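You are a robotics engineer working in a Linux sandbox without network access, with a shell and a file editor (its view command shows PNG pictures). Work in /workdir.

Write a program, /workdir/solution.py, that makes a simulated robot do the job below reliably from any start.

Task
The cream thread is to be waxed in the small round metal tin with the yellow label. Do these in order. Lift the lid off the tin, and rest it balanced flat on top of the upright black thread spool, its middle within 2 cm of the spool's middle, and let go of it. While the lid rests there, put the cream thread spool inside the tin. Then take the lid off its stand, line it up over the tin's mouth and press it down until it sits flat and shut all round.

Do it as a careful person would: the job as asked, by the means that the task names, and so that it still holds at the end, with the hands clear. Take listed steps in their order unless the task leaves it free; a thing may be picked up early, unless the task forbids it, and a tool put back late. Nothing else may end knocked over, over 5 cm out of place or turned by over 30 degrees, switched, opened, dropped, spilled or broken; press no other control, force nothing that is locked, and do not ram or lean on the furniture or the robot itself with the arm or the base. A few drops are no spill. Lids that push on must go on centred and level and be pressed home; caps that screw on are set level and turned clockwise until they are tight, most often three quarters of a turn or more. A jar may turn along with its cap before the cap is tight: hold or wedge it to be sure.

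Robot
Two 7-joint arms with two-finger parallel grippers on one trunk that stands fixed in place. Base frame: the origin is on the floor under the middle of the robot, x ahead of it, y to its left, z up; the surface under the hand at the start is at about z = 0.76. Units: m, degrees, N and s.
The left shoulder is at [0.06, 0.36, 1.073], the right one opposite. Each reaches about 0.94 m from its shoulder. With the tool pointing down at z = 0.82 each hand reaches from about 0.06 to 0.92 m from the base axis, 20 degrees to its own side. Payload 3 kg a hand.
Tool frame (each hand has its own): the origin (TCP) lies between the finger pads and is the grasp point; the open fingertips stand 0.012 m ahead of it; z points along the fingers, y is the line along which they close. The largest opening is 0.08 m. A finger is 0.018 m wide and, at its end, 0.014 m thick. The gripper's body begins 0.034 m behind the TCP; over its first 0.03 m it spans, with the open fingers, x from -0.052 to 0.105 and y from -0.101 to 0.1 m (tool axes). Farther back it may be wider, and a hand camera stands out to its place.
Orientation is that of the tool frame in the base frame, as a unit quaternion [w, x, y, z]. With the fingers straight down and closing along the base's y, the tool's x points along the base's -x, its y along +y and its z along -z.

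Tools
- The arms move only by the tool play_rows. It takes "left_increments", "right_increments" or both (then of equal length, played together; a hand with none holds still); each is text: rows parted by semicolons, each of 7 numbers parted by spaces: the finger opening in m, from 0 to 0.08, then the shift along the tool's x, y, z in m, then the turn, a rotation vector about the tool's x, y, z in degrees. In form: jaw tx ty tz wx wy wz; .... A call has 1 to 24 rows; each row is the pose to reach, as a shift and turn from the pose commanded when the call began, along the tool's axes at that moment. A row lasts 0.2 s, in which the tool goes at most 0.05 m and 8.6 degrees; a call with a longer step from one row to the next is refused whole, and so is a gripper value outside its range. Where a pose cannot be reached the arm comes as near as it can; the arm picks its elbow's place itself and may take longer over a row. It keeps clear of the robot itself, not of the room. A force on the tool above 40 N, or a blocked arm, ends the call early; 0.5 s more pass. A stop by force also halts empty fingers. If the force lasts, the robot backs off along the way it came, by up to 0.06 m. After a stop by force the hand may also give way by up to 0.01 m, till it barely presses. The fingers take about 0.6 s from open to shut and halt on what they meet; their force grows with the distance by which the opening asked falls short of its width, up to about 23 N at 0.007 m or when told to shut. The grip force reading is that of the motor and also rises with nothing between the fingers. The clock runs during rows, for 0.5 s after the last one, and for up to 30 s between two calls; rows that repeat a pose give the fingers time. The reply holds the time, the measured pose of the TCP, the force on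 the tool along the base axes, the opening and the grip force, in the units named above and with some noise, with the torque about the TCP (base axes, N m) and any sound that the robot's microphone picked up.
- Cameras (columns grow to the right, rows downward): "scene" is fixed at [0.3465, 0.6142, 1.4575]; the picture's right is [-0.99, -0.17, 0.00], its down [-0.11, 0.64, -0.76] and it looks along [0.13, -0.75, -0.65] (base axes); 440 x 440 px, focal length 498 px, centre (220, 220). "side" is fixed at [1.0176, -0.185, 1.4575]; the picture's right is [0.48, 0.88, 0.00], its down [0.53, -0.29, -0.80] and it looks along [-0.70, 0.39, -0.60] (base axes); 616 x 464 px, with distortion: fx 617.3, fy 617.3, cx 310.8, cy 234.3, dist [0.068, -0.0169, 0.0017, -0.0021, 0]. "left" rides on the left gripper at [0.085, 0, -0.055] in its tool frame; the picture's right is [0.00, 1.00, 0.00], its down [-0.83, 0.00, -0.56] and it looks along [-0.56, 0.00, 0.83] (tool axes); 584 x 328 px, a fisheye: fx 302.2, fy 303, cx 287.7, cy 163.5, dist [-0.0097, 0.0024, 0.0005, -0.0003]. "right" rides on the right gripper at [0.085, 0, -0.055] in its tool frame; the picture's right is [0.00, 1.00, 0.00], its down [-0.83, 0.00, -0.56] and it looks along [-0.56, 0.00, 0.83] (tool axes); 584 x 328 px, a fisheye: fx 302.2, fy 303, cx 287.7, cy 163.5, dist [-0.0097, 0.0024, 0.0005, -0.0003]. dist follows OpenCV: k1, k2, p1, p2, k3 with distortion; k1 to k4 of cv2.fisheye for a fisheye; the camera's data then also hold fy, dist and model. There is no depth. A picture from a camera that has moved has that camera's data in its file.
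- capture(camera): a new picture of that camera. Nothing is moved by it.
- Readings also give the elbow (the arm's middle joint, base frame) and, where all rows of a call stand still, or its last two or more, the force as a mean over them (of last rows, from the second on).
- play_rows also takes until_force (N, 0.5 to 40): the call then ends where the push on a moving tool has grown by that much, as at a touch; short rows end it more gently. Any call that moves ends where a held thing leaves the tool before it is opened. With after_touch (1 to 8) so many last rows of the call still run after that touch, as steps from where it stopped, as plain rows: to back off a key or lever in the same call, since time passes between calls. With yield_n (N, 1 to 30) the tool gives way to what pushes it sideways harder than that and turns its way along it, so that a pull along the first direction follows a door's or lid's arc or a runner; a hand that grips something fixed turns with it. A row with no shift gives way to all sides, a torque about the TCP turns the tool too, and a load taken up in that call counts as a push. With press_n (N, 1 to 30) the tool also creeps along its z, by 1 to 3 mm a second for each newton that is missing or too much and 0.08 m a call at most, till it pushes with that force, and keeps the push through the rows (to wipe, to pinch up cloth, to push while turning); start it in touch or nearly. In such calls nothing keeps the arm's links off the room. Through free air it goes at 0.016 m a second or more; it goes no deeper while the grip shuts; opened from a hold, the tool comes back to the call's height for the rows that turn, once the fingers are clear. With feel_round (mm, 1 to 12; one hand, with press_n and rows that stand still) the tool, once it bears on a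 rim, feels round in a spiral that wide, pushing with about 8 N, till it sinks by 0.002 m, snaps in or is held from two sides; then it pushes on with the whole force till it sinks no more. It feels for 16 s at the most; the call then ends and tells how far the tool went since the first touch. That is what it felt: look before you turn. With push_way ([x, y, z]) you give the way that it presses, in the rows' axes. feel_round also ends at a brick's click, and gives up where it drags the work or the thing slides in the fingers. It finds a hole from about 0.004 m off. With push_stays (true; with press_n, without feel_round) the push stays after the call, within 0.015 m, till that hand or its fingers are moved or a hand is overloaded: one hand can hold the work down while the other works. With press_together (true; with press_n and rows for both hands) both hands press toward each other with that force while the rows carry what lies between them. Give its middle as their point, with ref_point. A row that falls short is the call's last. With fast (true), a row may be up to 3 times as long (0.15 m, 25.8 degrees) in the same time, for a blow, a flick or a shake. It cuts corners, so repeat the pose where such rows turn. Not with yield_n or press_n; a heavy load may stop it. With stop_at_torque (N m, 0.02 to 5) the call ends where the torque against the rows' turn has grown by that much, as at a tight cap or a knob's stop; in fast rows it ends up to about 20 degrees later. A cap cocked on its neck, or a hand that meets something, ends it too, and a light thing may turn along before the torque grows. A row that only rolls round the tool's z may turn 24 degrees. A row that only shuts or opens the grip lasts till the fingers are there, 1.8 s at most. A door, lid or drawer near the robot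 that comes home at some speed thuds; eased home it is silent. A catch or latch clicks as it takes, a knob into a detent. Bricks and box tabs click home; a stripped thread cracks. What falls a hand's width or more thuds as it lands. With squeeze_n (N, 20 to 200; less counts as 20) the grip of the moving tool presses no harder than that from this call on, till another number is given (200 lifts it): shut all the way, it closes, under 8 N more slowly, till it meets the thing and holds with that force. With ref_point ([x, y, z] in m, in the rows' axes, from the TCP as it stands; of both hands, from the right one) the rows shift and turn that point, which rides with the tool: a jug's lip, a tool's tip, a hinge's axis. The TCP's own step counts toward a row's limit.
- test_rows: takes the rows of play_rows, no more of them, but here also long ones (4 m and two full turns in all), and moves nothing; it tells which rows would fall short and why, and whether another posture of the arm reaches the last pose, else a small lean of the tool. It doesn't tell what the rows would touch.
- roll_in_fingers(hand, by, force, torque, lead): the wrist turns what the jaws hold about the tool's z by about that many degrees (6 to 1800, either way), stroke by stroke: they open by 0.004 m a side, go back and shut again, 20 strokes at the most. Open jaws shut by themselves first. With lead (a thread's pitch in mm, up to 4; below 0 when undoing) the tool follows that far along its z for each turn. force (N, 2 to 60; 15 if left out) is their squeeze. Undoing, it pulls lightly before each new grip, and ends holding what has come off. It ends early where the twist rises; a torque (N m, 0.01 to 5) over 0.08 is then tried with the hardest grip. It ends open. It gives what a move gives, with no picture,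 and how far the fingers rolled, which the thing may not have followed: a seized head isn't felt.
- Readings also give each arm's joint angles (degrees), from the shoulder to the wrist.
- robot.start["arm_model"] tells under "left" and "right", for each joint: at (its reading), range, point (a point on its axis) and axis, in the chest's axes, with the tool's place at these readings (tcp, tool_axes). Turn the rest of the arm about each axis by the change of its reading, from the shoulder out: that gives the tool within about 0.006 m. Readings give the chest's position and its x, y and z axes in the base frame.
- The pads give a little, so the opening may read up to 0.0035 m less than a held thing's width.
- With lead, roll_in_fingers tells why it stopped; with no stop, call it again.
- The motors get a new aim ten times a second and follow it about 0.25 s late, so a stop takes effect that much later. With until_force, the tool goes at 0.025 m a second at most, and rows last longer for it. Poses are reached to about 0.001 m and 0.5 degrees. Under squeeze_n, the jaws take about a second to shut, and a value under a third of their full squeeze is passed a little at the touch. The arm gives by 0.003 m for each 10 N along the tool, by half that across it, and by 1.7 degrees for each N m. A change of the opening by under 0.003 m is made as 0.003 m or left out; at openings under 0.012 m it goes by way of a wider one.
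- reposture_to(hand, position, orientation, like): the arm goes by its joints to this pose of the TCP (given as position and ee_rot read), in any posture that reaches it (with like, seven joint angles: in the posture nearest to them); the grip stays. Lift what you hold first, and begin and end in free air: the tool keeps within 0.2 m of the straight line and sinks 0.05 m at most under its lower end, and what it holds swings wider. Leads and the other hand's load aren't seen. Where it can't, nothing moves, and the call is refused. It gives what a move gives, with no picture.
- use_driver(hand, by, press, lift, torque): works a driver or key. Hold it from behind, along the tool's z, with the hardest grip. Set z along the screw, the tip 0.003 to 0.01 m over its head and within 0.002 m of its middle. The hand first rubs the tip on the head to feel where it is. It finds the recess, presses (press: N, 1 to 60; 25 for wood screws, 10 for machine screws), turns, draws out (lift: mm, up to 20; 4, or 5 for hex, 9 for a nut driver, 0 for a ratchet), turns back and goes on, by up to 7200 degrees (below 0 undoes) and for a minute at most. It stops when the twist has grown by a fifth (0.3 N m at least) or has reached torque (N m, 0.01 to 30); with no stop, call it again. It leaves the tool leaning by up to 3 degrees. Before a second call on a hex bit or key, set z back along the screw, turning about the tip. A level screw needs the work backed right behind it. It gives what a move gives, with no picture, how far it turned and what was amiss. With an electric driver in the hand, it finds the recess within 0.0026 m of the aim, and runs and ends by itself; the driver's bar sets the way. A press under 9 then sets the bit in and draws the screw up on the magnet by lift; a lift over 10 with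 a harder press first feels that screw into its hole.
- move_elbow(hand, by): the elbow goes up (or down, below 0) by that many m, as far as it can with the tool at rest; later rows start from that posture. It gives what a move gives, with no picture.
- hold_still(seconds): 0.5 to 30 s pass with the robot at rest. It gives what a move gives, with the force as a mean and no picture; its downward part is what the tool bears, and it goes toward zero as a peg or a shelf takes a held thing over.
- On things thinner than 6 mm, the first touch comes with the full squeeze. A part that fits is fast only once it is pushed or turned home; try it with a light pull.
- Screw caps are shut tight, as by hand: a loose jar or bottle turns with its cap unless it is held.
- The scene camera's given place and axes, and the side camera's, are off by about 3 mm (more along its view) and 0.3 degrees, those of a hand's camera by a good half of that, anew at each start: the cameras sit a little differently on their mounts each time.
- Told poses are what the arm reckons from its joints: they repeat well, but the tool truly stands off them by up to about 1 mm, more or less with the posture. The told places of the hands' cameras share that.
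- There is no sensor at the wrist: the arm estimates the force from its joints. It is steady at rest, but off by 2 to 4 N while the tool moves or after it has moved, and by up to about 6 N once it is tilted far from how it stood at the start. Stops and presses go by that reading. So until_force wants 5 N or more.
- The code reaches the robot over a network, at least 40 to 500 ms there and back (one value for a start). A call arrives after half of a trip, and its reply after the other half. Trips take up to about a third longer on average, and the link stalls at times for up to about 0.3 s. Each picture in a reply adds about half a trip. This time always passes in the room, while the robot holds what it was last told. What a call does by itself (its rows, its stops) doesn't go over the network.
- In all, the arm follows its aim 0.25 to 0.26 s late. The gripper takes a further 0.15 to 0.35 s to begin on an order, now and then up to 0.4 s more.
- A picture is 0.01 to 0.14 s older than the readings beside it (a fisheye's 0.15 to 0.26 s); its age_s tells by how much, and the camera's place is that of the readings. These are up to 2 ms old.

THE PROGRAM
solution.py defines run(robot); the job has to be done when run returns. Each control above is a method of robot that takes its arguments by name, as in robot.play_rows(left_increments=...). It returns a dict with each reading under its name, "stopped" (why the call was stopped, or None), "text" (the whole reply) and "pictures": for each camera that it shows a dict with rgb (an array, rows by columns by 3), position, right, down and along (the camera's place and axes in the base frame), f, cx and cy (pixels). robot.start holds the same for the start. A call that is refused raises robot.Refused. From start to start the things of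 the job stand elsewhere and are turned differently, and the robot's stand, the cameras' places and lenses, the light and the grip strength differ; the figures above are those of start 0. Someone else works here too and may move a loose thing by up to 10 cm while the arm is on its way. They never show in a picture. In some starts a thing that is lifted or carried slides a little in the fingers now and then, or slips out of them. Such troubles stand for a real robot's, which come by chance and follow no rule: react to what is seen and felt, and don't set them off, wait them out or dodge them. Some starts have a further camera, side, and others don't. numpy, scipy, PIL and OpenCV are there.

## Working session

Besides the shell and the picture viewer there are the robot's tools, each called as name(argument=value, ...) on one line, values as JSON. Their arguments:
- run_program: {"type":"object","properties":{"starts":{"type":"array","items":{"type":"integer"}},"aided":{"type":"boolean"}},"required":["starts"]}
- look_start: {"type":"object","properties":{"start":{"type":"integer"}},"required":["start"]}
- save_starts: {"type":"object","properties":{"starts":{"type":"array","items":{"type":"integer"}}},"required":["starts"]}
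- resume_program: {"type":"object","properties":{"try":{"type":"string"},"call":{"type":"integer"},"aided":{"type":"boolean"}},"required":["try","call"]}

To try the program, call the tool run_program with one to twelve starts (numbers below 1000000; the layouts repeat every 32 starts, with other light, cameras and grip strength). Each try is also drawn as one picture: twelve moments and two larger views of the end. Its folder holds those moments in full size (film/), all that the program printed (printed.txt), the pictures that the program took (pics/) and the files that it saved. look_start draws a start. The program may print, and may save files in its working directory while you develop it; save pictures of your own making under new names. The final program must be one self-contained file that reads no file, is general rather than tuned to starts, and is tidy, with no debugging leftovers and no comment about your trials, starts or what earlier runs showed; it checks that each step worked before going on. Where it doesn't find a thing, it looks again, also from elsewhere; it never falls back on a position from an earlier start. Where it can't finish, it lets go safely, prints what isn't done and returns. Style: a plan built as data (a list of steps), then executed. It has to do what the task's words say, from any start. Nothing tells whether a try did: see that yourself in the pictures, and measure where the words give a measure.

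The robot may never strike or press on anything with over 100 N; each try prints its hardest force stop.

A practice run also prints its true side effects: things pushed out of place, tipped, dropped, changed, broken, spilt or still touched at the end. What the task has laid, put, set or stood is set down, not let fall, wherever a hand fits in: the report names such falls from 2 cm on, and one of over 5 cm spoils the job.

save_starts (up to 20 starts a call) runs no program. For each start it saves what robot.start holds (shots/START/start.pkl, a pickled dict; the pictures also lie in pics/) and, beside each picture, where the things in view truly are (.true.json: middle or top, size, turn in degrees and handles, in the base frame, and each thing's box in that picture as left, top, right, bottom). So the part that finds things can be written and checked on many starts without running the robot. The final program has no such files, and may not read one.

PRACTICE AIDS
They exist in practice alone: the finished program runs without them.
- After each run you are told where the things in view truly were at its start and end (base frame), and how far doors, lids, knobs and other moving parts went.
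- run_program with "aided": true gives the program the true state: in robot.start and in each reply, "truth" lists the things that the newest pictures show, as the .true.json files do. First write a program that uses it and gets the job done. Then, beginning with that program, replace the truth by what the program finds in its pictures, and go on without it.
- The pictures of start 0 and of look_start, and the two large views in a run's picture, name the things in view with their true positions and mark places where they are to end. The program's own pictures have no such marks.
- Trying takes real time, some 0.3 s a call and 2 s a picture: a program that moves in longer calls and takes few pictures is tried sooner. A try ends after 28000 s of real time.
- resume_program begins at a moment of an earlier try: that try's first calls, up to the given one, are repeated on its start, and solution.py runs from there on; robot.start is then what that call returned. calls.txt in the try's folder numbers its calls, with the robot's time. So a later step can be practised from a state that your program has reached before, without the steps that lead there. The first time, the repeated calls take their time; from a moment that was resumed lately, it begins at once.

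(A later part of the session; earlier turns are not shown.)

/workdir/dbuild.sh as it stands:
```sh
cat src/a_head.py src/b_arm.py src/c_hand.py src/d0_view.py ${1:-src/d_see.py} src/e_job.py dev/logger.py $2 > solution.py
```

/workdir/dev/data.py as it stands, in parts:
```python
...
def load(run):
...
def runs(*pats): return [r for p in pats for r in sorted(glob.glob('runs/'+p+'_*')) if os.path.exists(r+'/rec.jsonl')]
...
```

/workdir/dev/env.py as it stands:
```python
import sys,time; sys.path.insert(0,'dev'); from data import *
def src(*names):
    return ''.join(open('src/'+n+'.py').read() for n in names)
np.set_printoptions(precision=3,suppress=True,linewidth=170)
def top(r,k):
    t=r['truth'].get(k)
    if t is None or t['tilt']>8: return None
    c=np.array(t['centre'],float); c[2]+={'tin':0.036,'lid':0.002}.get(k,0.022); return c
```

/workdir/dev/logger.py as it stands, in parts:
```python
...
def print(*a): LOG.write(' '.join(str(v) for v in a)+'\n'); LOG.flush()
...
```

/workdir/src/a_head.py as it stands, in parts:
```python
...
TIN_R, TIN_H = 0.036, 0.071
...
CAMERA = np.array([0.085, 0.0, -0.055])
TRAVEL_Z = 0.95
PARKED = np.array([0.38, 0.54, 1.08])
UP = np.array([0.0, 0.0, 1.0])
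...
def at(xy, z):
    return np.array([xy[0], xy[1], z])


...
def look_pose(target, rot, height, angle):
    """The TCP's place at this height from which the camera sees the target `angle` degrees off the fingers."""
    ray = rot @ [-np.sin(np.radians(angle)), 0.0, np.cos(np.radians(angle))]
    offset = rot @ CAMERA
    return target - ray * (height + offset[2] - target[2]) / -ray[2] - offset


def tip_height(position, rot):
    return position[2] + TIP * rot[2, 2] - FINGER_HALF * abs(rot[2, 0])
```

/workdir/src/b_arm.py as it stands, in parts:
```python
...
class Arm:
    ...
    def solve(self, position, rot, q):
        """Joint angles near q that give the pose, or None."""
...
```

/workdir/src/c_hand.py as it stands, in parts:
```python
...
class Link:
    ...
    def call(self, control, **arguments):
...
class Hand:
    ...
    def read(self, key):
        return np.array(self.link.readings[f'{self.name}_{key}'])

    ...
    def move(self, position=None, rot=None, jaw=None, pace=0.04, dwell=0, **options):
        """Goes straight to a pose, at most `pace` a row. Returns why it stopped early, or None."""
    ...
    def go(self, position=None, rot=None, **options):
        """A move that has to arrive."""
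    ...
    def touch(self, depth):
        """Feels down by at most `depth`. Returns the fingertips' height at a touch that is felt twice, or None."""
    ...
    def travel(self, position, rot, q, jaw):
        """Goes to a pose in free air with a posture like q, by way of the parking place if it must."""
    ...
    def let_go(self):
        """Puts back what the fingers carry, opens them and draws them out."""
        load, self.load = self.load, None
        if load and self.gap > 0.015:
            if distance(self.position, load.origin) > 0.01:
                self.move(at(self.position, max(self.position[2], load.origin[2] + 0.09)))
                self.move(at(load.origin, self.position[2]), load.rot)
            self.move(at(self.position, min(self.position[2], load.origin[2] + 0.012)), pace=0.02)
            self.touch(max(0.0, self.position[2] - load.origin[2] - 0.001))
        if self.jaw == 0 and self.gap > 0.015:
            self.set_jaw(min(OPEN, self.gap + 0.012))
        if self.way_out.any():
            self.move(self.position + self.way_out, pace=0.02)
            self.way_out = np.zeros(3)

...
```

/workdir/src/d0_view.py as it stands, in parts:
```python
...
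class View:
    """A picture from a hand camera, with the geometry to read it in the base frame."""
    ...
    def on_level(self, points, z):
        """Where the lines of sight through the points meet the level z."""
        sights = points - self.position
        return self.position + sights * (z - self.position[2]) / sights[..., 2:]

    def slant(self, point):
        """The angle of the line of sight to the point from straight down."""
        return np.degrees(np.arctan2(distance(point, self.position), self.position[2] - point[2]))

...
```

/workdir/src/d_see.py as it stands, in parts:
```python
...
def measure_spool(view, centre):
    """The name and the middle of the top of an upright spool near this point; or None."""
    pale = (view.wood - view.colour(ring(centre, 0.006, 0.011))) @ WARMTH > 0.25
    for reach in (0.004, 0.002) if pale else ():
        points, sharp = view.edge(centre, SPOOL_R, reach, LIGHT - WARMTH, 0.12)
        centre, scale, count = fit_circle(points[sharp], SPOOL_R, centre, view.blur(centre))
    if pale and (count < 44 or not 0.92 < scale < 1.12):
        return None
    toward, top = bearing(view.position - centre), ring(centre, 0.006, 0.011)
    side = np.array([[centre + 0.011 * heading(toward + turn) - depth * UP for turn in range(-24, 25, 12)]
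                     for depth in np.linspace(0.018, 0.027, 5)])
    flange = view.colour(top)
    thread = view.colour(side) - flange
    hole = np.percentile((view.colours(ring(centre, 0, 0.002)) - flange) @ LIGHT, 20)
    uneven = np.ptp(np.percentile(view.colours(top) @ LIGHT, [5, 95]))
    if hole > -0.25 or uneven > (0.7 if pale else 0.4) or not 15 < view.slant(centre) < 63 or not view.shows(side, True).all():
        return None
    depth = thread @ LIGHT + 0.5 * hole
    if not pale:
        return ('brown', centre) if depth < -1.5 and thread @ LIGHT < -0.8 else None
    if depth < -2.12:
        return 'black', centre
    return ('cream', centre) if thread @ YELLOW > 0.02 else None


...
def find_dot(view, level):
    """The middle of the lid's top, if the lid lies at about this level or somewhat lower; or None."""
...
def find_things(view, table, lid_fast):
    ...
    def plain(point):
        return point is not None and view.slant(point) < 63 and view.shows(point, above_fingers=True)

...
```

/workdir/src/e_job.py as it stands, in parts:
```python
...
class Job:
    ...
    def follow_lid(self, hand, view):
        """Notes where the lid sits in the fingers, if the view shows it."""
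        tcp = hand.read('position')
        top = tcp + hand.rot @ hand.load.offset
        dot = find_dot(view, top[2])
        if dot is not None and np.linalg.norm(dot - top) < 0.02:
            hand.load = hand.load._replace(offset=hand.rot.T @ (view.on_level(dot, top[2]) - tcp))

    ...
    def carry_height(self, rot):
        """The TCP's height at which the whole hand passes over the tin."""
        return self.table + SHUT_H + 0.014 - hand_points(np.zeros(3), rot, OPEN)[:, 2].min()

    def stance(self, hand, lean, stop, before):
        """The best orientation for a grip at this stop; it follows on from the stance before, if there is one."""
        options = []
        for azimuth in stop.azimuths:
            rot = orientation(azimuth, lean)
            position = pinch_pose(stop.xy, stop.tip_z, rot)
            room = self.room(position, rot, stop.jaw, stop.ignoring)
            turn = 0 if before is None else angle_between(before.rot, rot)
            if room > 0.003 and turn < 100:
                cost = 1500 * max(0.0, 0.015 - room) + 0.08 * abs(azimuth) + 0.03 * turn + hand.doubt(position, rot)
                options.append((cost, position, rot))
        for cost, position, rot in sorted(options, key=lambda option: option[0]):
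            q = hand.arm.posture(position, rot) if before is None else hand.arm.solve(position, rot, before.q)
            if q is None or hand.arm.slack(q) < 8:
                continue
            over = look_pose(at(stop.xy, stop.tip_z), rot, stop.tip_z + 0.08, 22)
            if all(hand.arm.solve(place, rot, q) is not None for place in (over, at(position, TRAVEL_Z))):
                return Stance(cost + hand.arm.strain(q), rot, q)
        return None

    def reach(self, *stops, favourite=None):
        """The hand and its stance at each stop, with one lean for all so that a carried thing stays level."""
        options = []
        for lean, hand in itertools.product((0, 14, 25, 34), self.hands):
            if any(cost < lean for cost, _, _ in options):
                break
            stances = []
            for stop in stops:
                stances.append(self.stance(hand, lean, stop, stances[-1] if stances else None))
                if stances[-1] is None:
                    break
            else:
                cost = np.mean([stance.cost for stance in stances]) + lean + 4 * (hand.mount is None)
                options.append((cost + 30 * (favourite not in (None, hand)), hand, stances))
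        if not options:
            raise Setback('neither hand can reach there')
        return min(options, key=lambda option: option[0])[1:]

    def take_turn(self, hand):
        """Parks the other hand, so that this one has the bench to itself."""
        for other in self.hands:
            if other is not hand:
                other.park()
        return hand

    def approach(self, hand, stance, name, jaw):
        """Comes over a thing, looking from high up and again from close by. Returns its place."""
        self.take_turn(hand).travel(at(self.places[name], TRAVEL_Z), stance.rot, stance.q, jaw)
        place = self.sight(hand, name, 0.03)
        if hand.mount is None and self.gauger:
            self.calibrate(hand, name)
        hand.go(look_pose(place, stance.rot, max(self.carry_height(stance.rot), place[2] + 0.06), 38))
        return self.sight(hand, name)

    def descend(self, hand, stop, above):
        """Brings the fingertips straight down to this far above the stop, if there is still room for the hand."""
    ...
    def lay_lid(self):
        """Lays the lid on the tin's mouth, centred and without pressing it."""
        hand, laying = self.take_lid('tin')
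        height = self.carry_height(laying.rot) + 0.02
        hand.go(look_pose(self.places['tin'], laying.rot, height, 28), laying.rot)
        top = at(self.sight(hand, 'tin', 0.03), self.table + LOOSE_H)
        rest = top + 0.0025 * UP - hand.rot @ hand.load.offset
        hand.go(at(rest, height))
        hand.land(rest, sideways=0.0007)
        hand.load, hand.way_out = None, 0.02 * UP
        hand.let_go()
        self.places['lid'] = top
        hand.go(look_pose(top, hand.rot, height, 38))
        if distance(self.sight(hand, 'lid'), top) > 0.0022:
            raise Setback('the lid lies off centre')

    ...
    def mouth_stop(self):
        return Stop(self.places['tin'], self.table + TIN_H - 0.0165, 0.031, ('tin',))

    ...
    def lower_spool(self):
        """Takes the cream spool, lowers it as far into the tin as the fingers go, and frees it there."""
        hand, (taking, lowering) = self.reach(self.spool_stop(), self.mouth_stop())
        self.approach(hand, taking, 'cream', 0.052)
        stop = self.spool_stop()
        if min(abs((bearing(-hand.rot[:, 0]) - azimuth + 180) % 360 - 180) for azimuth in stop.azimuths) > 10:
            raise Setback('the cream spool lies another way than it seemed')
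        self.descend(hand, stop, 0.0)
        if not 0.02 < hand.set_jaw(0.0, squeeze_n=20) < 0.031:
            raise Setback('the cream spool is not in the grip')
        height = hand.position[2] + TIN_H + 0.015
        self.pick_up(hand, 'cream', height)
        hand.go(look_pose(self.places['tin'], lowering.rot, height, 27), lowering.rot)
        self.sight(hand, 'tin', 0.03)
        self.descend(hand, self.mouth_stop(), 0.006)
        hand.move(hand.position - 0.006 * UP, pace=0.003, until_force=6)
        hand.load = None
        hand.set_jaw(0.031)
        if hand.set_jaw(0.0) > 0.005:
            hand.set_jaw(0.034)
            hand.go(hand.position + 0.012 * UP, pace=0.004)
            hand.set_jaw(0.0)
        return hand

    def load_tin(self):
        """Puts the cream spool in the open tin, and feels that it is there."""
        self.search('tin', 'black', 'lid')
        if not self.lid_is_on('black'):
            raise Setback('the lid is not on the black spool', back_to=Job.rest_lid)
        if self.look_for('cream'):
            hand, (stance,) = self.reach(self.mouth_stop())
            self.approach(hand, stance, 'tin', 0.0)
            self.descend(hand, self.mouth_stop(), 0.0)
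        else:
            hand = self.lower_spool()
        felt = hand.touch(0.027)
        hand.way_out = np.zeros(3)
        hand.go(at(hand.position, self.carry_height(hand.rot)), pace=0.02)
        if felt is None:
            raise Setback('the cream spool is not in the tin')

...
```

View /workdir/m.png

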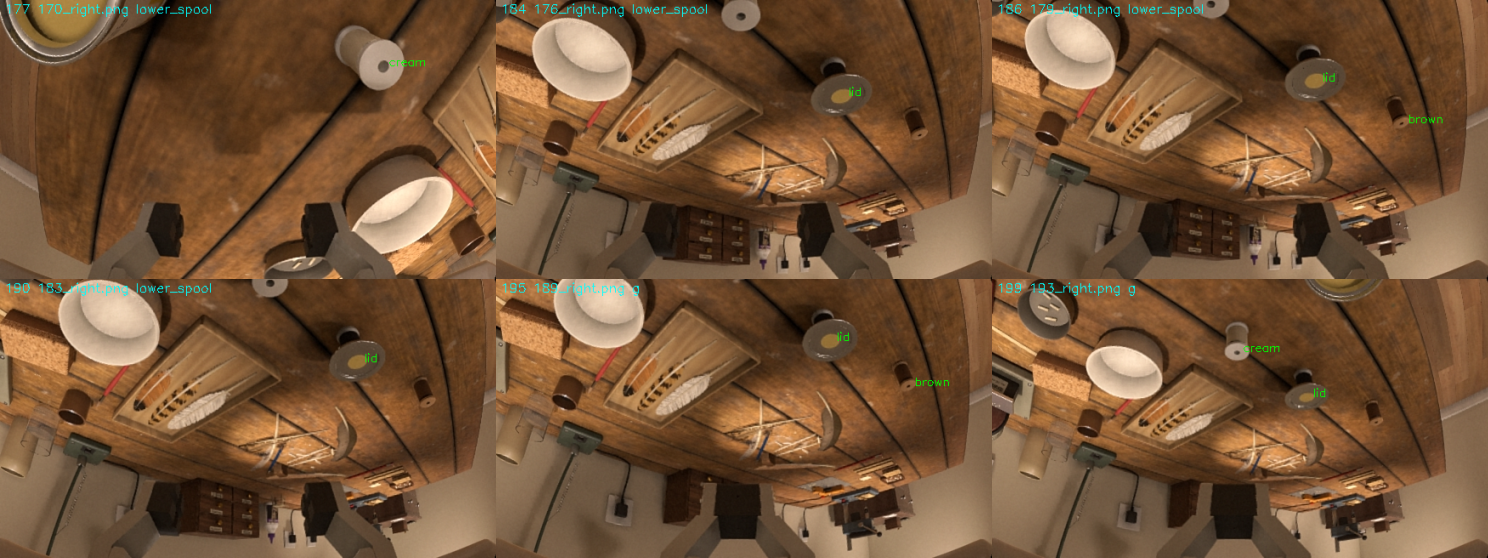

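```bash
cd /workdir && grep -v 'as much as' runs/031_start10/log.txt | sed -n '/^done: pull/,$p' | cut -c1-200 | grep -v look_for | head -90
```

```text
done: pull the lid loose
    reach ('right', [((0, 0), 25), ((0, 0), 11)], 't=142')
    sight r lid [ 0.3051 -0.0553  0.8367] err [-3.9  2.7]
    calibrate [-0.0014  0.0029  0.0012 -0.0013  0.0004  0.0008]
    sight r lid [ 0.3089 -0.0563  0.8367] err [-0.1  1.7]
    set_jaw ((0.0,), 0.0688, ['pop'])
rest the lid on the black spool: the lid has slipped out of the fingers
    STOP move stopped in row 1 (right hand): the held thing left the tool; the commanded pose is now the measured one
    touch 0.8366
    reach ('left', [((0, 0), 10)], 't=196')
    sight l lid [ 0.3098 -0.0562  0.8355] err [ 0.8 -1.2]
    sight l lid [ 0.3103 -0.056   0.8355] err [ 1.3 -1. ]
    hold_plan ('right', -30)
    sight r lid [ 0.3078 -0.0536  0.8355] err [-1.2  1.4]
    sight r lid [ 0.3068 -0.0535  0.8355] err [-2.2  1.5]
    sight r lid [ 0.3063 -0.0532  0.8355] err [-2.7  1.8]
    set_jaw ((0.0,), 0.0716, ['pop', 'snap'])
    touch 0.8361
    set_jaw ((0.08,), 0.08, ['pop', 'snap'])
    set_jaw ((0.0,), 0.069, ['pop', 'snap'])
    set_jaw ((0.08,), 0.08, ['pop', 'snap', 'pop'])
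    set_jaw ((0.08,), 0.08, ['pop', 'snap', 'pop'])
    reach ('right', [((-45, 0), 29), ((0, 0), 12)], 't=283')
    sight r lid [ 0.3082 -0.0535  0.8367] err [-0.8  1.5]
    sight r lid [ 0.3083 -0.0533  0.8367] err [-0.7  1.7]
    set_jaw ((0.0,), 0.0689, ['pop', 'snap', 'pop'])
    STOP move stopped in row 1 (right hand): the held thing left the tool; the commanded pose is now the measured one
rest the lid on the black spool: the lid has slipped out of the fingers
    touch 0.8364
    reach ('left', [((0, 0), 10)], 't=319')
    sight l lid [ 0.311  -0.0535  0.8355] err [ 1.  -0.5]
    sight l lid [ 0.3115 -0.0533  0.8355] err [ 1.5 -0.3]
    hold_plan ('right', -30)
    sight r lid [ 0.3088 -0.0508  0.8355] err [-1.2  2.2]
    sight r lid [ 0.308  -0.0509  0.8355] err [-2.   2.1]
    sight r lid [ 0.3074 -0.0509  0.8355] err [-2.6  2.1]
    set_jaw ((0.0,), 0.0716, ['pop', 'snap', 'pop', 'snap'])
    touch 0.8362
    set_jaw ((0.08,), 0.08, ['pop', 'snap', 'pop', 'snap'])
    set_jaw ((0.0,), 0.0689, ['pop', 'snap', 'pop', 'snap'])
    set_jaw ((0.08,), 0.08, ['pop', 'snap', 'pop', 'snap', 'pop'])
    set_jaw ((0.08,), 0.08, ['pop', 'snap', 'pop', 'snap', 'pop'])
    reach ('right', [((45, 0), 28), ((0, 0), 12)], 't=405')
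    sight r lid [ 0.3098 -0.0518  0.8367] err [-0.2  1.2]
    sight r lid [ 0.3097 -0.0515  0.8367] err [-0.3  1.5]
    set_jaw ((0.0,), 0.0688, ['pop', 'snap', 'pop', 'snap', 'pop'])
    STOP move stopped in row 1 (right hand): the held thing left the tool; the commanded pose is now the measured one
rest the lid on the black spool: the lid has slipped out of the fingers
    touch 0.8366
    reach ('left', [((0, 0), 10)], 't=439')
    sight l lid [ 0.3097 -0.0526  0.8355] err [ 0.7 -0.6]
    sight l lid [ 0.3102 -0.0525  0.8355] err [ 1.2 -0.5]
    hold_plan ('right', -30)
    sight r lid [ 0.3072 -0.0498  0.8355] err [-1.8  2.2]
    sight r lid [ 0.3067 -0.05    0.8355] err [-2.3  2. ]
    sight r lid [ 0.3064 -0.0496  0.8355] err [-2.6  2.4]
    set_jaw ((0.0,), 0.0718, ['pop', 'snap', 'pop', 'snap', 'pop', 'snap'])
    touch 0.8362
    set_jaw ((0.08,), 0.08, ['pop', 'snap', 'pop', 'snap', 'pop', 'snap'])
    set_jaw ((0.0,), 0.0689, ['pop', 'snap', 'pop', 'snap', 'pop', 'snap'])
    set_jaw ((0.08,), 0.0798, ['pop', 'snap', 'pop', 'snap', 'pop', 'snap', 'pop'])
    set_jaw ((0.08,), 0.08, ['pop', 'snap', 'pop', 'snap', 'pop', 'snap', 'pop'])
    reach ('right', [((-90, 0), 33), ((0, 0), 14)], 't=529')
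    sight r lid [ 0.3081 -0.0501  0.8367] err [-0.9  0.9]
    sight r lid [ 0.3082 -0.0502  0.8367] err [-0.8  0.8]
    set_jaw ((0.0,), 0.0689, ['pop', 'snap', 'pop', 'snap', 'pop', 'snap', 'pop'])
    held: grip [-0.3346  0.      6.8178] seen [3.8069 1.1251 6.8178] true (array([-0.8,  0. , 10.8]), 0)
    sight r black [0.3568 0.1622 0.8031] err [-0.2  1.2]
    touch 0.8049
    set_jaw ((0.08,), 0.0798, ['pop', 'snap', 'pop', 'snap', 'pop', 'snap', 'pop'])
    sight r lid [0.362  0.1623 0.8066] err [-1.   1.3]
done: rest the lid on the black spool
    reach ('left', [((0, 0), 6), ((0, 0), 11)], 't=570')
    sight l cream [ 0.3972 -0.0104  0.8031] err [ 0.2 -0.4]
    sight l cream [ 0.3973 -0.0104  0.8031] err [ 0.3 -0.4]
    set_jaw ((0.0,), 0.027, ['pop', 'snap', 'pop', 'snap', 'pop', 'snap', 'pop'])
    sight l tin [ 0.3087 -0.0522  0.8311] err [-0.3 -0.2]
    set_jaw ((0.031,), 0.0311, ['pop', 'snap', 'pop', 'snap', 'pop', 'snap', 'pop'])
    set_jaw ((0.0,), 0.0003, ['pop', 'snap', 'pop', 'snap', 'pop', 'snap', 'pop'])
    touch 0.807
done: put the cream spool in the tin
    reach ('right', [((0, 0), 6), ((-90, 0), 40)], 't=617')
    sight r lid [0.3621 0.1624 0.8066] err [-0.9  1.4]
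    sight r lid [0.3624 0.1622 0.8066] err [-0.6  1.2]
    set_jaw ((0.0,), 0.0686, ['pop', 'snap', 'pop', 'snap', 'pop', 'snap', 'pop'])
    held: grip [0.4197 0.     6.9178] seen [ 5.1979 -0.2111  6.9178] true (array([ 0.1, -0.1, 10.5]), 0)
    sight r tin [ 0.3084 -0.0525  0.8311] err [-0.6  0.5]
    set_jaw ((0.08,), 0.0797, ['pop', 'snap', 'pop', 'snap', 'pop', 'snap', 'pop'])
    sight r lid [ 0.3083 -0.0546  0.8367] err [-0.7  2.4]
done: lay the lid on the tin
```

```bash
cd /workdir && grep -v 'as much as' runs/031_start7/log.txt | sed -n '/^done: pull/,/^done: rest/p' | cut -c1-200 | grep -v look_for | head -60
```

```text
done: pull the lid loose
    reach ('right', [((0, 0), 11), ((0, 0), 6)], 't=124')
    sight r lid [ 0.4355 -0.0749  0.8367] err [-1.5 -0.9]
    calibrate [ 0.0004  0.0006 -0.0034  0.0005  0.001   0.0011]
    sight r lid [ 0.4355 -0.074   0.8367] err [-1.5  0. ]
    set_jaw ((0.0,), 0.0694, ['pop'])
    held: grip [ 0.4498 -0.      7.6   ] seen [0.7298 0.1091 7.6   ] true (array([-0.8, -0.5,  7.4]), 0)
    sight r black [0.4119 0.1571 0.8031] err [-1.1  0.1]
    STOP move stopped in row 1 (right hand): the held thing left the tool; the commanded pose is now the measured one
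rest the lid on the black spool: the lid has slipped out of the fingers
    touch None
    reach ('right', [((0, 0), 6), ((0, 0), 6)], 't=190')
    sight r lid [0.4144 0.1549 0.8066] err [-0.6  0.9]
    sight r lid [0.4139 0.1548 0.8066] err [-1.1  0.8]
    set_jaw ((0.0,), 0.0687, ['pop'])
    held: grip [0.2445 0.     7.    ] seen [0.0024 0.2397 7.    ] true (array([-1.6, -0.5,  6.7]), 0)
    sight r black [0.4119 0.1573 0.8031] err [-1.1  0.3]
    touch 0.8016
    set_jaw ((0.08,), 0.0797, ['pop'])
    sight r lid [0.412  0.1569 0.8066] err [-1.   0.9]
done: rest the lid on the black spool
```

```bash
cd /workdir && awk '$1>160 && $1<200' runs/031_start10/trace.txt | cut -c1-190; echo; awk '$1>535 && $1<560' runs/031_start10/trace.txt | cut -c1-190; grep -h 'held:' runs/031_*/log.txt | cut -c1-150
```

```text
164.0 r calibrate/approach [ 0.3177 -0.0659  0.9515] miss [0.3 0.5 0.2] 0.5 q [-22. -48.  73. 152.  54.  60.  49.] F [0. 2. 2.] gap 0.0800 
167.7 r calibrate/approach [ 0.2964 -0.048   0.8815] miss [ 0.5  0.2 -0.1] 0.4 q [-27. -43.  89. 152.  64.  50.  49.] F [-0.  0.  1.] gap 0.0800 
172.1 r calibrate/approach [ 0.3051 -0.0553  0.8815] miss [0.6 0.2 0.3] 0.3 q [-28. -35.  88. 154.  56.  44.  12.] F [0. 2. 0.] gap 0.0800 
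173.3 r approach/take_lid [ 0.3003 -0.0553  0.8967] miss [-0.3  0.1 -0.3] 0.4 q [-23. -37.  82. 154.  55.  46.  13.] F [-0.  0. -1.] gap 0.0800 
176.9 r descend/take_lid [ 0.3089 -0.0563  0.8967] miss [0.1 0.8 0.1] 0.2 q [-26. -36.  83. 153.  54.  46.  12.] F [-1.  0. -0.] gap 0.0800 
179.6 r descend/take_lid [ 0.3089 -0.0563  0.8557] miss [0.4 0.7 0.1] 0.3 q [-36. -33.  96. 153.  59.  39.  10.] F [-0.  0.  2.] gap 0.0800 
180.8 r land/take_lid [ 0.3089 -0.0563  0.8477] miss [ 0.5  0.2 -0.1] 0.3 q [-38. -33.  99. 153.  61.  38.   9.] F [1. 0. 3.] gap 0.0800 
181.9 r land/take_lid [ 0.3089 -0.0563  0.8437] miss [0.2 0.6 0.1] 0.3 q [-39. -33. 101. 152.  61.  38.   8.] F [-0.  1.  1.] gap 0.0800 
184.5 r set_jaw/take_lid [ 0.3089 -0.0563  0.8437] miss [0.1 0.5 0.2] 0.3 q [-39. -33. 101. 152.  61.  38.   8.] F [-1.  1.  1.] gap 0.0688 
185.7 r pick_up/take_lid [ 0.3089 -0.0563  0.8615] miss [0.3 0.4 0.7] 0.2 q [-34. -33.  94. 153.  58.  40.  10.] F [-1.  1. -1.] gap 0.0641 
186.5 r let_go/let_go [ 0.3089 -0.0563  0.8557] miss [0.2 0.4 4.5] 0.0 q [-35. -33.  95. 153.  58.  40.  10.] F [-0.  0.  0.] gap 0.0510 STOP
189.0 r touch/let_go [ 0.3091 -0.0559  0.8447] miss [-0.1 -0.2  3.9] 0.0 q [-38. -33.  99. 153.  60.  38.   9.] F [-0.  0.  2.] gap 0.0000 STOP
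190.3 r touch/let_go [ 0.3091 -0.0559  0.8447] miss [-0.2 -0.3  3.9] 0.0 q [-38. -33.  99. 153.  60.  38.   9.] F [-0.  1.  2.] gap 0.0000 STOP
191.9 r rise/travel [ 0.3089 -0.0562  0.95  ] miss [ 0.1 -0.1 -0.3] 0.2 q [-17. -41.  71. 152.  49.  55.  15.] F [ 1.  0. -1.] gap 0.0000 
194.5 r travel/look_for [ 0.3089 -0.0562  1.    ] miss [ 0.7 -0.2  0. ] 0.0 q [-16. -49.  64. 149.  48.  66.  14.] F [-0.  1. -0.] gap 0.0000 

537.7 r approach/take_lid [ 0.3081 -0.0453  0.8967] miss [ 0.  -0.1 -0.2] 0.4 q [-30. -66.  87. 149.  74.  71.  93.] F [-0.  2.  2.] gap 0.0800 
541.0 r descend/take_lid [ 0.3082 -0.0502  0.8967] miss [-0.1 -0.3 -0.4] 0.3 q [-30. -66.  86. 150.  74.  71.  92.] F [1. 2. 1.] gap 0.0800 
543.8 r descend/take_lid [ 0.3082 -0.0502  0.8557] miss [0.2 0.1 0.3] 0.3 q [-33. -66.  94. 150.  80.  67.  91.] F [0. 1. 2.] gap 0.0800 
544.9 r land/take_lid [ 0.3082 -0.0502  0.8477] miss [-0.1  0.1  0.1] 0.2 q [-34. -66.  95. 150.  81.  66.  90.] F [0. 1. 2.] gap 0.0800 
546.0 r land/take_lid [ 0.3082 -0.0502  0.8437] miss [-0.2  0.4 -0.3] 0.3 q [-34. -66.  96. 149.  82.  66.  90.] F [0. 1. 2.] gap 0.0800 
548.6 r set_jaw/take_lid [ 0.3082 -0.0502  0.8437] miss [-0.1  0.3 -0.2] 0.3 q [-34. -66.  96. 149.  82.  66.  90.] F [0. 1. 2.] gap 0.0689 
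549.7 r pick_up/take_lid [ 0.3082 -0.0502  0.8615] miss [-0.2  0.3  0.3] 0.2 q [-32. -65.  93. 150.  79.  67.  91.] F [-1.  1. -0.] gap 0.0689 
553.0 r rest_lid [0.3908 0.1591 0.8615] miss [ 0.7 -0.1  0.2] 0.4 q [-61. -65. 106. 108.  69.  68.  19.] F [1. 0. 1.] gap 0.0688 
556.5 r rest_lid [0.3606 0.1611 0.8615] miss [ 0.2 -0.7  0.3] 0.2 q [-57. -64. 106. 111.  70.  67.  21.] F [0. 1. 2.] gap 0.0688 
559.2 r rest_lid [0.3606 0.1611 0.8214] miss [1.  0.3 0.7] 0.2 q [-59. -66. 110. 110.  73.  64.  20.] F [-1.  0.  2.] gap 0.0688 
    held: grip [0.4193 0.     7.4   ] seen [ 0.9938 -0.4557  7.4   ] true (array([ 0.7, -0. ,  7. ]), 0)
    held: grip [-0.4754  0.      6.8   ] seen [-0.2358 -0.329   6.8   ] true (array([-0.7,  0.2,  7. ]), 0)
    held: grip [-0.3346  0.      6.8178] seen [3.8069 1.1251 6.8178] true (array([-0.8,  0. , 10.8]), 0)
    held: grip [0.4197 0.     6.9178] seen [ 5.1979 -0.2111  6.9178] true (array([ 0.1, -0.1, 10.5]), 0)
    held: grip [0.2804 0.     6.9178] seen [ 0.4368 -0.2979  6.9178] true (array([-1.3,  0.1,  8. ]), 0)
    held: grip [-0.0849  0.      7.1179] seen [2.14   0.444  7.1179] true (array([0. , 0.3, 9.1]), 0)
    held: grip [ 0.0542 -0.      7.3179] seen [-0.6574  0.6194  7.3179] true (array([0.9, 0.4, 7.3]), 0)
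    held: grip [-0.0851 -0.      6.5538] seen [-0.9873 -0.8112  6.5538] true (array([-1. , -0.6,  6.6]), 0)
    held: grip [0.1872 0.     7.0538] seen [ 0.5407 -1.0465  7.0538] true (array([-0.1,  0.1,  7.4]), 0)
    held: grip [0.3544 0.     7.    ] seen [ 1.3175 -0.8301  7.    ] true (array([0.1, 0.3, 7.9]), 0)
    held: grip [-0.2369 -0.      7.3   ] seen [ 0.067  -0.7528  7.3   ] true (array([-1.5,  0.2,  7.5]), 0)
    held: grip [-0.2372  0.      7.    ] seen [-0.3713  1.096   7.    ] true (array([-0.9,  0.4,  6.1]), 0)
    held: grip [0.2309 0.     7.2   ] seen [0.4246 1.0638 7.2   ] true (array([-0.1, -0.3,  6.4]), 0)
    held: grip [0.2818 0.     7.1179] seen [-0.0862 -0.1533  7.1179] true (array([-0.5,  0.7,  7.7]), 0)
    held: grip [-0.3278  0.      6.7179] seen [-0.976   1.1045  6.7179] true (array([ 0.8, -0.4,  6.3]), 0)
    held: grip [5.3288 0.     8.2561] seen [4.8075 0.4034 8.3861] true (array([4.7, 0.2, 8.7]), 0)
    held: grip [ 0.4498 -0.      7.6   ] seen [0.7298 0.1091 7.6   ] true (array([-0.8, -0.5,  7.4]), 0)
    held: grip [0.2445 0.     7.    ] seen [0.0024 0.2397 7.    ] true (array([-1.6, -0.5,  6.7]), 0)
    held: grip [ 0.6495 -0.      7.    ] seen [ 0.3667 -0.8307  7.    ] true (array([-0.6, -0.7,  6.8]), 0)
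    held: grip [0.5063 0.     6.9998] seen [ 1.187  -0.4355  6.9998] true (array([0., 0., 9.]), 0)
    held: grip [ 0.2365 -0.      6.6998] seen [-1.0478 -0.2292  6.6998] true (array([0.9, 0.4, 6.5]), 0)
```

```bash
cd /workdir && for d in runs/02[4-9]_* runs/030_*; do [ -f $d/log.txt ] && { echo -n "$d: "; grep -E 'held:|slipped|left the tool' $d/log.txt | sed -E 's/.*grip \[([^]]*)\].*true \(array\(\[([^]]*)\].*/[\2]/;s/.*(slipped|left the tool).*/SLIP/' | tr -d '\n'; echo; }; done; grep -n "" runs/031_start10/calls.txt | awk -F'[ :]+' '$0 ~ /./' | sed -n '128,140p' | cut -c1-260
```

```text
runs/024_start0: SLIP
runs/024_start10: 
runs/024_start15: 
runs/024_start18: 
runs/024_start5: 
runs/024_start8: 
runs/025_start15: 
runs/026_start10: 
runs/027_start19: 
runs/028_start0: 
runs/028_start19: 
runs/028_start3: 
runs/028_start5: 
runs/029_start17: 
runs/029_start3: 
runs/030_start0: [-0. ,  0.6,  6.5][ 0.2, -0.1,  5.1]
runs/030_start1: 
runs/030_start10: [-1.6,  0.3,  6.6][4.9, 0.3, 5.3]
runs/030_start12: [-0.6,  0.1,  7.1][-0.6, -0. ,  4.9][-0.5, -0.3,  9.2][-0.8, -0. ,  7.6][-0.8,  0.4,  6.7]
runs/030_start13: [6.2, 0.1, 8.4][0.5, 0.2, 3.5]
runs/030_start15: [4.6, 0.4, 7.4][ 4.6, -0.1,  7.7][4.9, 0.3, 7.4][ 4.9, -0.1,  6. ]
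runs/030_start19: [2.9, 0.1, 8.4]SLIPSLIP
runs/030_start2: [-0. ,  0.6,  8.2][1.1, 0.8, 5. ]
runs/030_start4: [0.1, 0.2, 7.3][-0.2,  0.5,  4.1]
runs/030_start5: [-0.1,  0.5,  7.1][-0.8,  0.8,  5. ]
runs/030_start6: [0.2, 0.3, 6.5][ 0.2, -0.3,  4.1][ 1. , -0.5,  7.4]
runs/030_start8: [-2.4, -0.1,  7. ][-1. , -0.7,  5.9]
128:128 209.3 s play_rows
129:129 210.8 s hold_still
130:130 211.2 s capture
131:131 214.4 s play_rows
132:132 218.0 s reposture_to
133:133 221.5 s reposture_to
134:134 223.3 s play_rows
135:135 224.7 s hold_still
136:136 225.2 s capture
137:137 227.1 s play_rows
138:138 228.6 s hold_still
139:139 229.1 s capture
140:140 232.5 s play_rows
```

```bash
cd /workdir && cat > dev/heldeval.py <<'EOF'
exec(open('dev/env.py').read()); exec(src('a_head','d0_view','d_see'))
D=[r for x in runs(*sys.argv[1].split(',')) for r in load(x) if r['carry']=='lid' and 'lid' in r['truth']]; E=[];F=[]
for r in D:
    v=View(r['pic'],None if r.get('mount') is None else np.array(r['mount'])); R=np.array(r['rot']); p=np.array(r['pos']); t=p+R@r['offset']; d=find_dot(v,t[2]); tr=np.array(r['truth']['lid']['centre'])+[0,0,.0018]
    if d is None: print(r['file'],None); continue
    E.append(R.T@(d-tr)*1000); F.append(R.T@(v.on_level(d,t[2])-tr)*1000)
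    print(r['run'],r['hand'][0],'true',(R.T@(tr-p)*1000).round(1),'size-based err',E[-1].round(1),'level err',F[-1].round(1),'grip err',(R.T@(t-tr)*1000).round(1),r['truth']['lid']['tilt'])
print(np.mean(E,0),np.std(E,0),np.mean(F,0),np.std(F,0))
EOF
python dev/heldeval.py 029,030,031
```

```text
029_start17 r true [4.  0.1 8.1] size-based err [-0.4  1.2  0.8] level err [-0.9  1.2  1.1] grip err [1.4 0.1 0.6] 1
runs/029_start17/pics/199_right.png None
runs/029_start17/pics/202_right.png None
029_start3 l true [2.4 0.5 8.3] size-based err [-1.5  0.  -0.8] level err [-2.8 -0.   0.2] grip err [-2.1 -0.7  0.2] 0
029_start3 l true [1.7 0.5 5. ] size-based err [-1.4 -0.3 -0.1] level err [-1.8 -0.3  0.2] grip err [-1.7 -1.   0.2] 0
030_start0 r true [-0.   0.6  6.7] size-based err [-1.6 -1.4  1. ] level err [-0.3 -1.4  0. ] grip err [-0.2 -0.6  0. ] 0
030_start0 r true [ 0.2 -0.1  5.3] size-based err [-0.9 -0.8  0.7] level err [ 0.4 -0.8 -0.3] grip err [-0.   0.1 -0.3] 0
030_start10 r true [-1.6  0.3  6.8] size-based err [ 1.   1.  -0.5] level err [0.2 1.  0.1] grip err [ 1.2 -0.3  0.1] 0
030_start10 r true [4.9 0.3 5.5] size-based err [ 0.4 -0.3  0.8] level err [ 1.  -0.3  0.4] grip err [ 0.6 -0.3  0.5] 1
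030_start12 r true [-0.6  0.1  7.3] size-based err [ 0.6 -1.  -0.5] level err [ 0.5 -1.  -0.5] grip err [ 0.1 -0.1 -0.5] 0
030_start12 r true [-0.6 -0.   5.1] size-based err [-0.4 -0.8  0.6] level err [ 0.7 -0.8 -0.2] grip err [ 0.4  0.  -0.2] 0
030_start12 r true [-0.5 -0.3  9.4] size-based err [-0.5 -0.4 -0.4] level err [ 2.3 -0.4 -2.5] grip err [ 1.4  0.3 -2.5] 0
030_start12 r true [-0.8 -0.   7.8] size-based err [-0.1 -0.8 -0.3] level err [ 0.1 -0.8 -0.5] grip err [ 0.3  0.  -0.5] 0
030_start12 r true [-0.8  0.4  6.9] size-based err [ 0.1 -1.3  0.5] level err [ 0.8 -1.3  0. ] grip err [ 0.7 -0.4  0. ] 0
030_start13 l true [6.3 0.1 8.6] size-based err [-0.6 -0.3 -0.8] level err [-0.2 -0.3 -1.1] grip err [-0.6 -0.1 -1. ] 0
030_start13 l true [0.5 0.2 3.7] size-based err [-0.9 -0.2  0.4] level err [-1.8 -0.2  1. ] grip err [-0.5 -0.2  1. ] 0
030_start15 l true [4.7 0.4 7.6] size-based err [-0.6 -0.1  1.1] level err [ 0.6 -0.1  0.2] grip err [ 1.  -0.4  0.1] 0
030_start15 l true [ 4.7 -0.1  7.9] size-based err [-0.5  0.3  0.5] level err [ 0.1  0.3 -0. ] grip err [ 1.   0.1 -0.3] 0
030_start15 l true [5.  0.3 7.6] size-based err [-0.4 -0.4  0.4] level err [-0.1 -0.4  0.2] grip err [ 0.7 -0.3  0. ] 0
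030_start15 l true [ 4.9 -0.1  6.2] size-based err [-1.   0.5  0.5] level err [-0.2  0.5 -0.2] grip err [ 0.   0.1 -0.2] 0
030_start19 l true [3.  0.1 8.6] size-based err [ 0.7  0.3 -0.1] level err [ 0.9  0.3 -0.2] grip err [ 1.9 -0.1 -0.4] 1
030_start2 l true [-0.   0.6  8.4] size-based err [-1.6 -0.1 -0.2] level err [-0.4 -0.1 -1.1] grip err [-0.1 -0.6 -1.1] 0
030_start2 l true [1.1 0.8 5.2] size-based err [-1.  -0.1  0.1] level err [-1.1 -0.1  0.1] grip err [-0.3 -0.8  0.1] 1
030_start4 l true [0.1 0.2 7.5] size-based err [ 0.3 -0.5 -0.1] level err [ 0.6 -0.5 -0.3] grip err [ 0.5 -0.2 -0.3] 0
030_start4 l true [-0.2  0.5  4.3] size-based err [ 0.6 -1.1  0. ] level err [ 0.4 -1.1  0.2] grip err [ 0.3 -0.5  0.2] 0
030_start5 l true [-0.1  0.5  7.3] size-based err [ 0.3  0.  -0.3] level err [ 0.1  0.  -0.1] grip err [ 0.4 -0.5 -0.1] 0
030_start5 l true [-0.8  0.8  5.2] size-based err [ 0.2 -0.1  0.7] level err [ 1.5 -0.1 -0.2] grip err [ 1.4 -0.8 -0.2] 0
030_start6 r true [0.2 0.3 6.7] size-based err [-0.7  1.1  0.6] level err [-0.6  1.1  0.5] grip err [-0.1 -0.3  0.5] 0
030_start6 r true [ 0.2 -0.3  4.3] size-based err [-0.6  1.6  0.5] level err [-0.3  1.6  0.4] grip err [-0.4  0.3  0.4] 0
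030_start6 r true [ 1.  -0.5  7.6] size-based err [-1.4  2.2  0.1] level err [-0.4  2.2 -0.6] grip err [-0.7  0.5 -0.6] 0
030_start8 r true [-2.4 -0.1  7.2] size-based err [ 0.6  1.3 -0.1] level err [ 1.2  1.3 -0.6] grip err [ 1.9  0.1 -0.6] 0
030_start8 r true [-1.  -0.7  6.1] size-based err [-0.8  1.8  0.8] level err [ 1.3  1.7 -0.7] grip err [ 0.9  0.7 -0.7] 0
031_start1 l true [ 0.7 -0.   7.2] size-based err [ 0.3 -0.5  0.2] level err [ 0.3 -0.5  0.2] grip err [-0.3  0.   0.2] 0
031_start1 l true [-0.7  0.2  7.2] size-based err [-0.2 -0.5  0.1] level err [ 0.5 -0.5 -0.4] grip err [ 0.2 -0.2 -0.4] 0
031_start10 r true [-0.8  0.  11. ] size-based err [-0.6  1.2 -0.1] level err [ 4.6  1.1 -4.2] grip err [ 0.5 -0.  -4.2] 0
031_start10 r true [ 0.1 -0.1 10.7] size-based err [-0.6  0.   0.7] level err [ 5.1 -0.1 -3.8] grip err [ 0.3  0.1 -3.8] 0
031_start10 l true [-1.3  0.1  8.2] size-based err [-1.9 -0.4  1.5] level err [ 1.7 -0.4 -1.3] grip err [ 1.6 -0.1 -1.3] 0
031_start11 l true [0.  0.3 9.3] size-based err [-0.1  0.1 -0.5] level err [ 2.1  0.1 -2.2] grip err [-0.1 -0.3 -2.2] 0
031_start11 l true [0.9 0.4 7.5] size-based err [-0.7  0.2 -0.8] level err [-1.6  0.2 -0.2] grip err [-0.8 -0.4 -0.2] 0
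031_start12 r true [-1.  -0.6  6.8] size-based err [-0.5 -0.2  0.1] level err [ 0.  -0.2 -0.2] grip err [ 0.9  0.6 -0.2] 0
031_start12 r true [-0.1  0.1  7.6] size-based err [-1.1 -1.2  0.7] level err [ 0.6 -1.1 -0.5] grip err [ 0.3 -0.1 -0.5] 0
031_start14 r true [0.1 0.3 8.1] size-based err [ 0.2 -1.1 -0.4] level err [ 1.2 -1.1 -1.1] grip err [ 0.3 -0.3 -1.1] 0
031_start14 r true [-1.5  0.2  7.7] size-based err [ 0.7 -0.9  0.2] level err [ 1.6 -1.  -0.4] grip err [ 1.3 -0.2 -0.4] 0
031_start16 r true [-0.9  0.4  6.3] size-based err [0.9 0.7 0.4] level err [0.5 0.7 0.7] grip err [ 0.7 -0.4  0.7] 0
031_start16 r true [-0.1 -0.3  6.6] size-based err [-0.5  1.4  1.4] level err [0.5 1.4 0.6] grip err [0.3 0.3 0.6] 0
031_start18 l true [-0.5  0.7  7.9] size-based err [ 0.7 -0.9 -1. ] level err [ 0.4 -0.9 -0.8] grip err [ 0.8 -0.7 -0.8] 0
031_start18 r true [ 0.8 -0.4  6.5] size-based err [-0.9  1.5 -0.5] level err [-1.8  1.5  0.2] grip err [-1.1  0.4  0.2] 0
031_start19 l true [4.8 0.2 8.9] size-based err [-0.2  0.2 -0.3] level err [ 0.   0.2 -0.5] grip err [ 0.5 -0.2 -0.6] 0
031_start7 r true [-0.8 -0.5  7.6] size-based err [0.6 0.6 0.7] level err [1.5 0.6 0. ] grip err [1.2 0.5 0. ] 0
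031_start7 r true [-1.6 -0.5  6.9] size-based err [1.3 0.7 0.3] level err [1.6 0.7 0.1] grip err [1.8 0.5 0.1] 0
031_start7 r true [-0.6 -0.7  7. ] size-based err [-0.1 -0.1  0.7] level err [ 0.9 -0.1 -0. ] grip err [1.2 0.7 0. ] 0
031_start9 r true [0.  0.  9.2] size-based err [ 1.2 -0.4 -2.2] level err [ 1.2 -0.4 -2.2] grip err [ 0.5  0.  -2.2] 0
031_start9 r true [0.9 0.4 6.7] size-based err [ 1.  -0.6 -2.2] level err [-1.9 -0.6 -0. ] grip err [-0.7 -0.4 -0. ] 0
[-0.243  0.017  0.099] [0.791 0.863 0.741] [ 0.411  0.012 -0.4  ] [1.398 0.86  1.009]
```

```bash
cd /workdir && python - <<'EOF'
def sub(path,*pairs):
    s=open(path).read()
    for a,b in pairs:
        assert s.count(a)==1,(path,a,s.count(a))
        s=s.replace(a,b)
    open(path,'w').write(s)
open('dev/sub.py','w').write('''def sub(path,*pairs):
    s=open(path).read()
    for a,b in pairs:
        assert s.count(a)==1,(path,a,s.count(a))
        s=s.replace(a,b)
    open(path,'w').write(s)
''')
sub('src/a_head.py',('''    """The TCP's place at this height from which the camera sees the target `angle` degrees off the fingers."""
    ray = rot @ [-np.sin(np.radians(angle)), 0.0, np.cos(np.radians(angle))]
''','''    """The TCP's place at this height from which the camera sees the target `angle` degrees off the fingers."""
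    angle = min(np.radians(angle), np.radians(MOST_SLANT - 10) + np.arcsin(rot[2, 0]))
    ray = rot @ [-np.sin(angle), 0.0, np.cos(angle)]
'''),('TRAVEL_Z = 0.95\n','MOST_SLANT = 63     # degrees from straight down, beyond which a sighting is too rough\nTRAVEL_Z = 0.95\n'))
sub('src/d_see.py',('not 15 < view.slant(centre) < 63 or','not 15 < view.slant(centre) < MOST_SLANT or'),('view.slant(point) < 63','view.slant(point) < MOST_SLANT'))
sub('src/c_hand.py',('''        if load and self.gap > 0.015:
            if distance''','''        if load:
            self.link.call('hold_still', seconds=2)     # time for the fingers to shut, if they have lost it
        if load and self.gap > load.width - 0.01:
            if distance'''))
sub('src/e_job.py',
('''hand.rot.T @ (view.on_level(dot, top[2]) - tcp))''','''hand.rot.T @ (dot - tcp))'''),
('''            over = look_pose(at(stop.xy, stop.tip_z), rot, stop.tip_z + 0.08, 22)
            if all(hand.arm.solve(place, rot, q) is not None for place in (over, at(position, TRAVEL_Z))):
''','''            over = [look_pose(at(stop.xy, stop.tip_z), rot, height, 22) for height in (stop.tip_z + 0.08, TRAVEL_Z)]
            if all(hand.arm.solve(place, rot, q) is not None for place in (*over, at(position, stop.tip_z + 0.1))):
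'''),
('''        self.take_turn(hand).travel(at(self.places[name], TRAVEL_Z), stance.rot, stance.q, jaw)
''','''        self.take_turn(hand).travel(look_pose(self.places[name], stance.rot, TRAVEL_Z, 22), stance.rot, stance.q, jaw)
'''),
('''        height = self.carry_height(laying.rot) + 0.02
        hand.go(look_pose(self.places['tin'], laying.rot, height, 28), laying.rot)
''','''        outlook = look_pose(self.places['tin'], laying.rot, self.carry_height(laying.rot) + 0.02, 28)
        hand.go(outlook, laying.rot)
'''),
('hand.go(at(rest, height))','hand.go(at(rest, outlook[2]))'),
('''        hand.go(look_pose(top, hand.rot, height, 38))
''','''        hand.go(outlook)
'''),
('''        self.descend(hand, self.mouth_stop(), 0.006)
        hand.move(hand.position - 0.006 * UP, pace=0.003, until_force=6)
''','''        self.descend(hand, self.mouth_stop(), MOUTH_DEPTH + 0.002)
        hand.move(hand.position - (MOUTH_DEPTH + 0.002) * UP, pace=0.003, until_force=7)
'''),
('self.table + TIN_H - 0.0165, 0.031','self.table + TIN_H - MOUTH_DEPTH, 0.031'),
('''        felt = hand.touch(0.027)
''','''        felt = hand.touch(tip_height(hand.position, hand.rot) - self.table - 0.025)
'''),
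('''            self.descend(hand, self.mouth_stop(), 0.0)
''','''            self.descend(hand, self.mouth_stop(), MOUTH_DEPTH)
'''),
('for lean, hand in itertools.product((0, 14, 25, 34), self.hands)','for lean, hand in itertools.product(LEANS, self.hands)'),
)
sub('src/a_head.py',('BENCH = ','MOUTH_DEPTH = 0.0165    # how far the fingers go into the tin with the spool between them\nBENCH = '),
('UP = np','LEANS = (0, 14, 25, 34)     # of the fingers from straight down, for more reach\nUP = np'))
EOF
grep -n "descend" src/e_job.py; sed -n 1,30p dev/plantest.py
```

```text
176:    def descend(self, hand, stop, above):
206:        self.descend(hand, self.top_stop(), 0.015)
312:        self.descend(hand, stop._replace(xy=lid), 0.012)
367:        self.descend(hand, self.top_stop(), 0.012)
402:        self.descend(hand, stop, 0.0)
409:        self.descend(hand, self.mouth_stop(), MOUTH_DEPTH + 0.002)
427:            self.descend(hand, self.mouth_stop(), MOUTH_DEPTH)
exec(open('dev/env.py').read()); exec(src('a_head','b_arm','c_hand','d0_view','d_see','e_job'))
import pickle
if len(sys.argv)>1: Arm.MOST_BENT=np.radians(float(sys.argv[1]))
class R: pass
def azl(R): return (round(bearing(-R[:,0])),round(np.degrees(np.arccos(min(1,-R[2,2])))))
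def layout(s):
    r=R(); r.start=pickle.load(open(f'shots/{s}/start.pkl','rb')); job=Job(r); sp=[]
    for f in sorted(glob.glob(f'shots/{s}/**/*.true.json',recursive=True)):
        t=json.load(open(f)); t=t if isinstance(t,list) else t['things']
        for x in t:
            c=np.array(x['centre'])
            if x['name']=='lid': job.places['lid']=at(c,.8354); job.places['tin']=at(c,.831)
            if x['name']=='thread spool':
                if x['yaw']==-90: job.places['brown']=at(c,.803)
                elif all(distance(c,p)>.01 for p in sp): sp.append(at(c,.803))
    sp.sort(key=lambda p:-p[1]); job.places['black'],job.places['cream']=sp
    return job
if __name__=='__main__':
  job=layout(0)
  for h in job.hands:
    print(h.name,np.degrees(h.arm.limits[3]),'park',[(p,None if q is None else np.degrees(q).round()) for p in (PARKED,[.38,.5,1.08],[.4,.52,1.08]) for q in [h.arm.posture(np.array(p)*[1,h.side,1],orientation(0))]])
    for lane in SWEEP_LANES:
        for x,lean in SWEEP_STATIONS:
            q=h.arm.posture(np.array([x,h.side*lane,SWEEP_Z]),orientation(0,lean)); print(lane,x,None if q is None else np.degrees(q).round())
  for s in range(20):
    job=layout(s); out=[]; t=time.time()
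    def f(*stops):
        try: h,st=job.reach(*stops); out.append(h.name[0]+str([azl(x.rot) for x in st]).replace(' ','')+'%.0f/%.0f'%(max(x.cost for x in st),max(np.degrees(x.q[3]) for x in st))); h.mount=0
        except Setback: out.append('NONE')
    f(job.top_stop())
```

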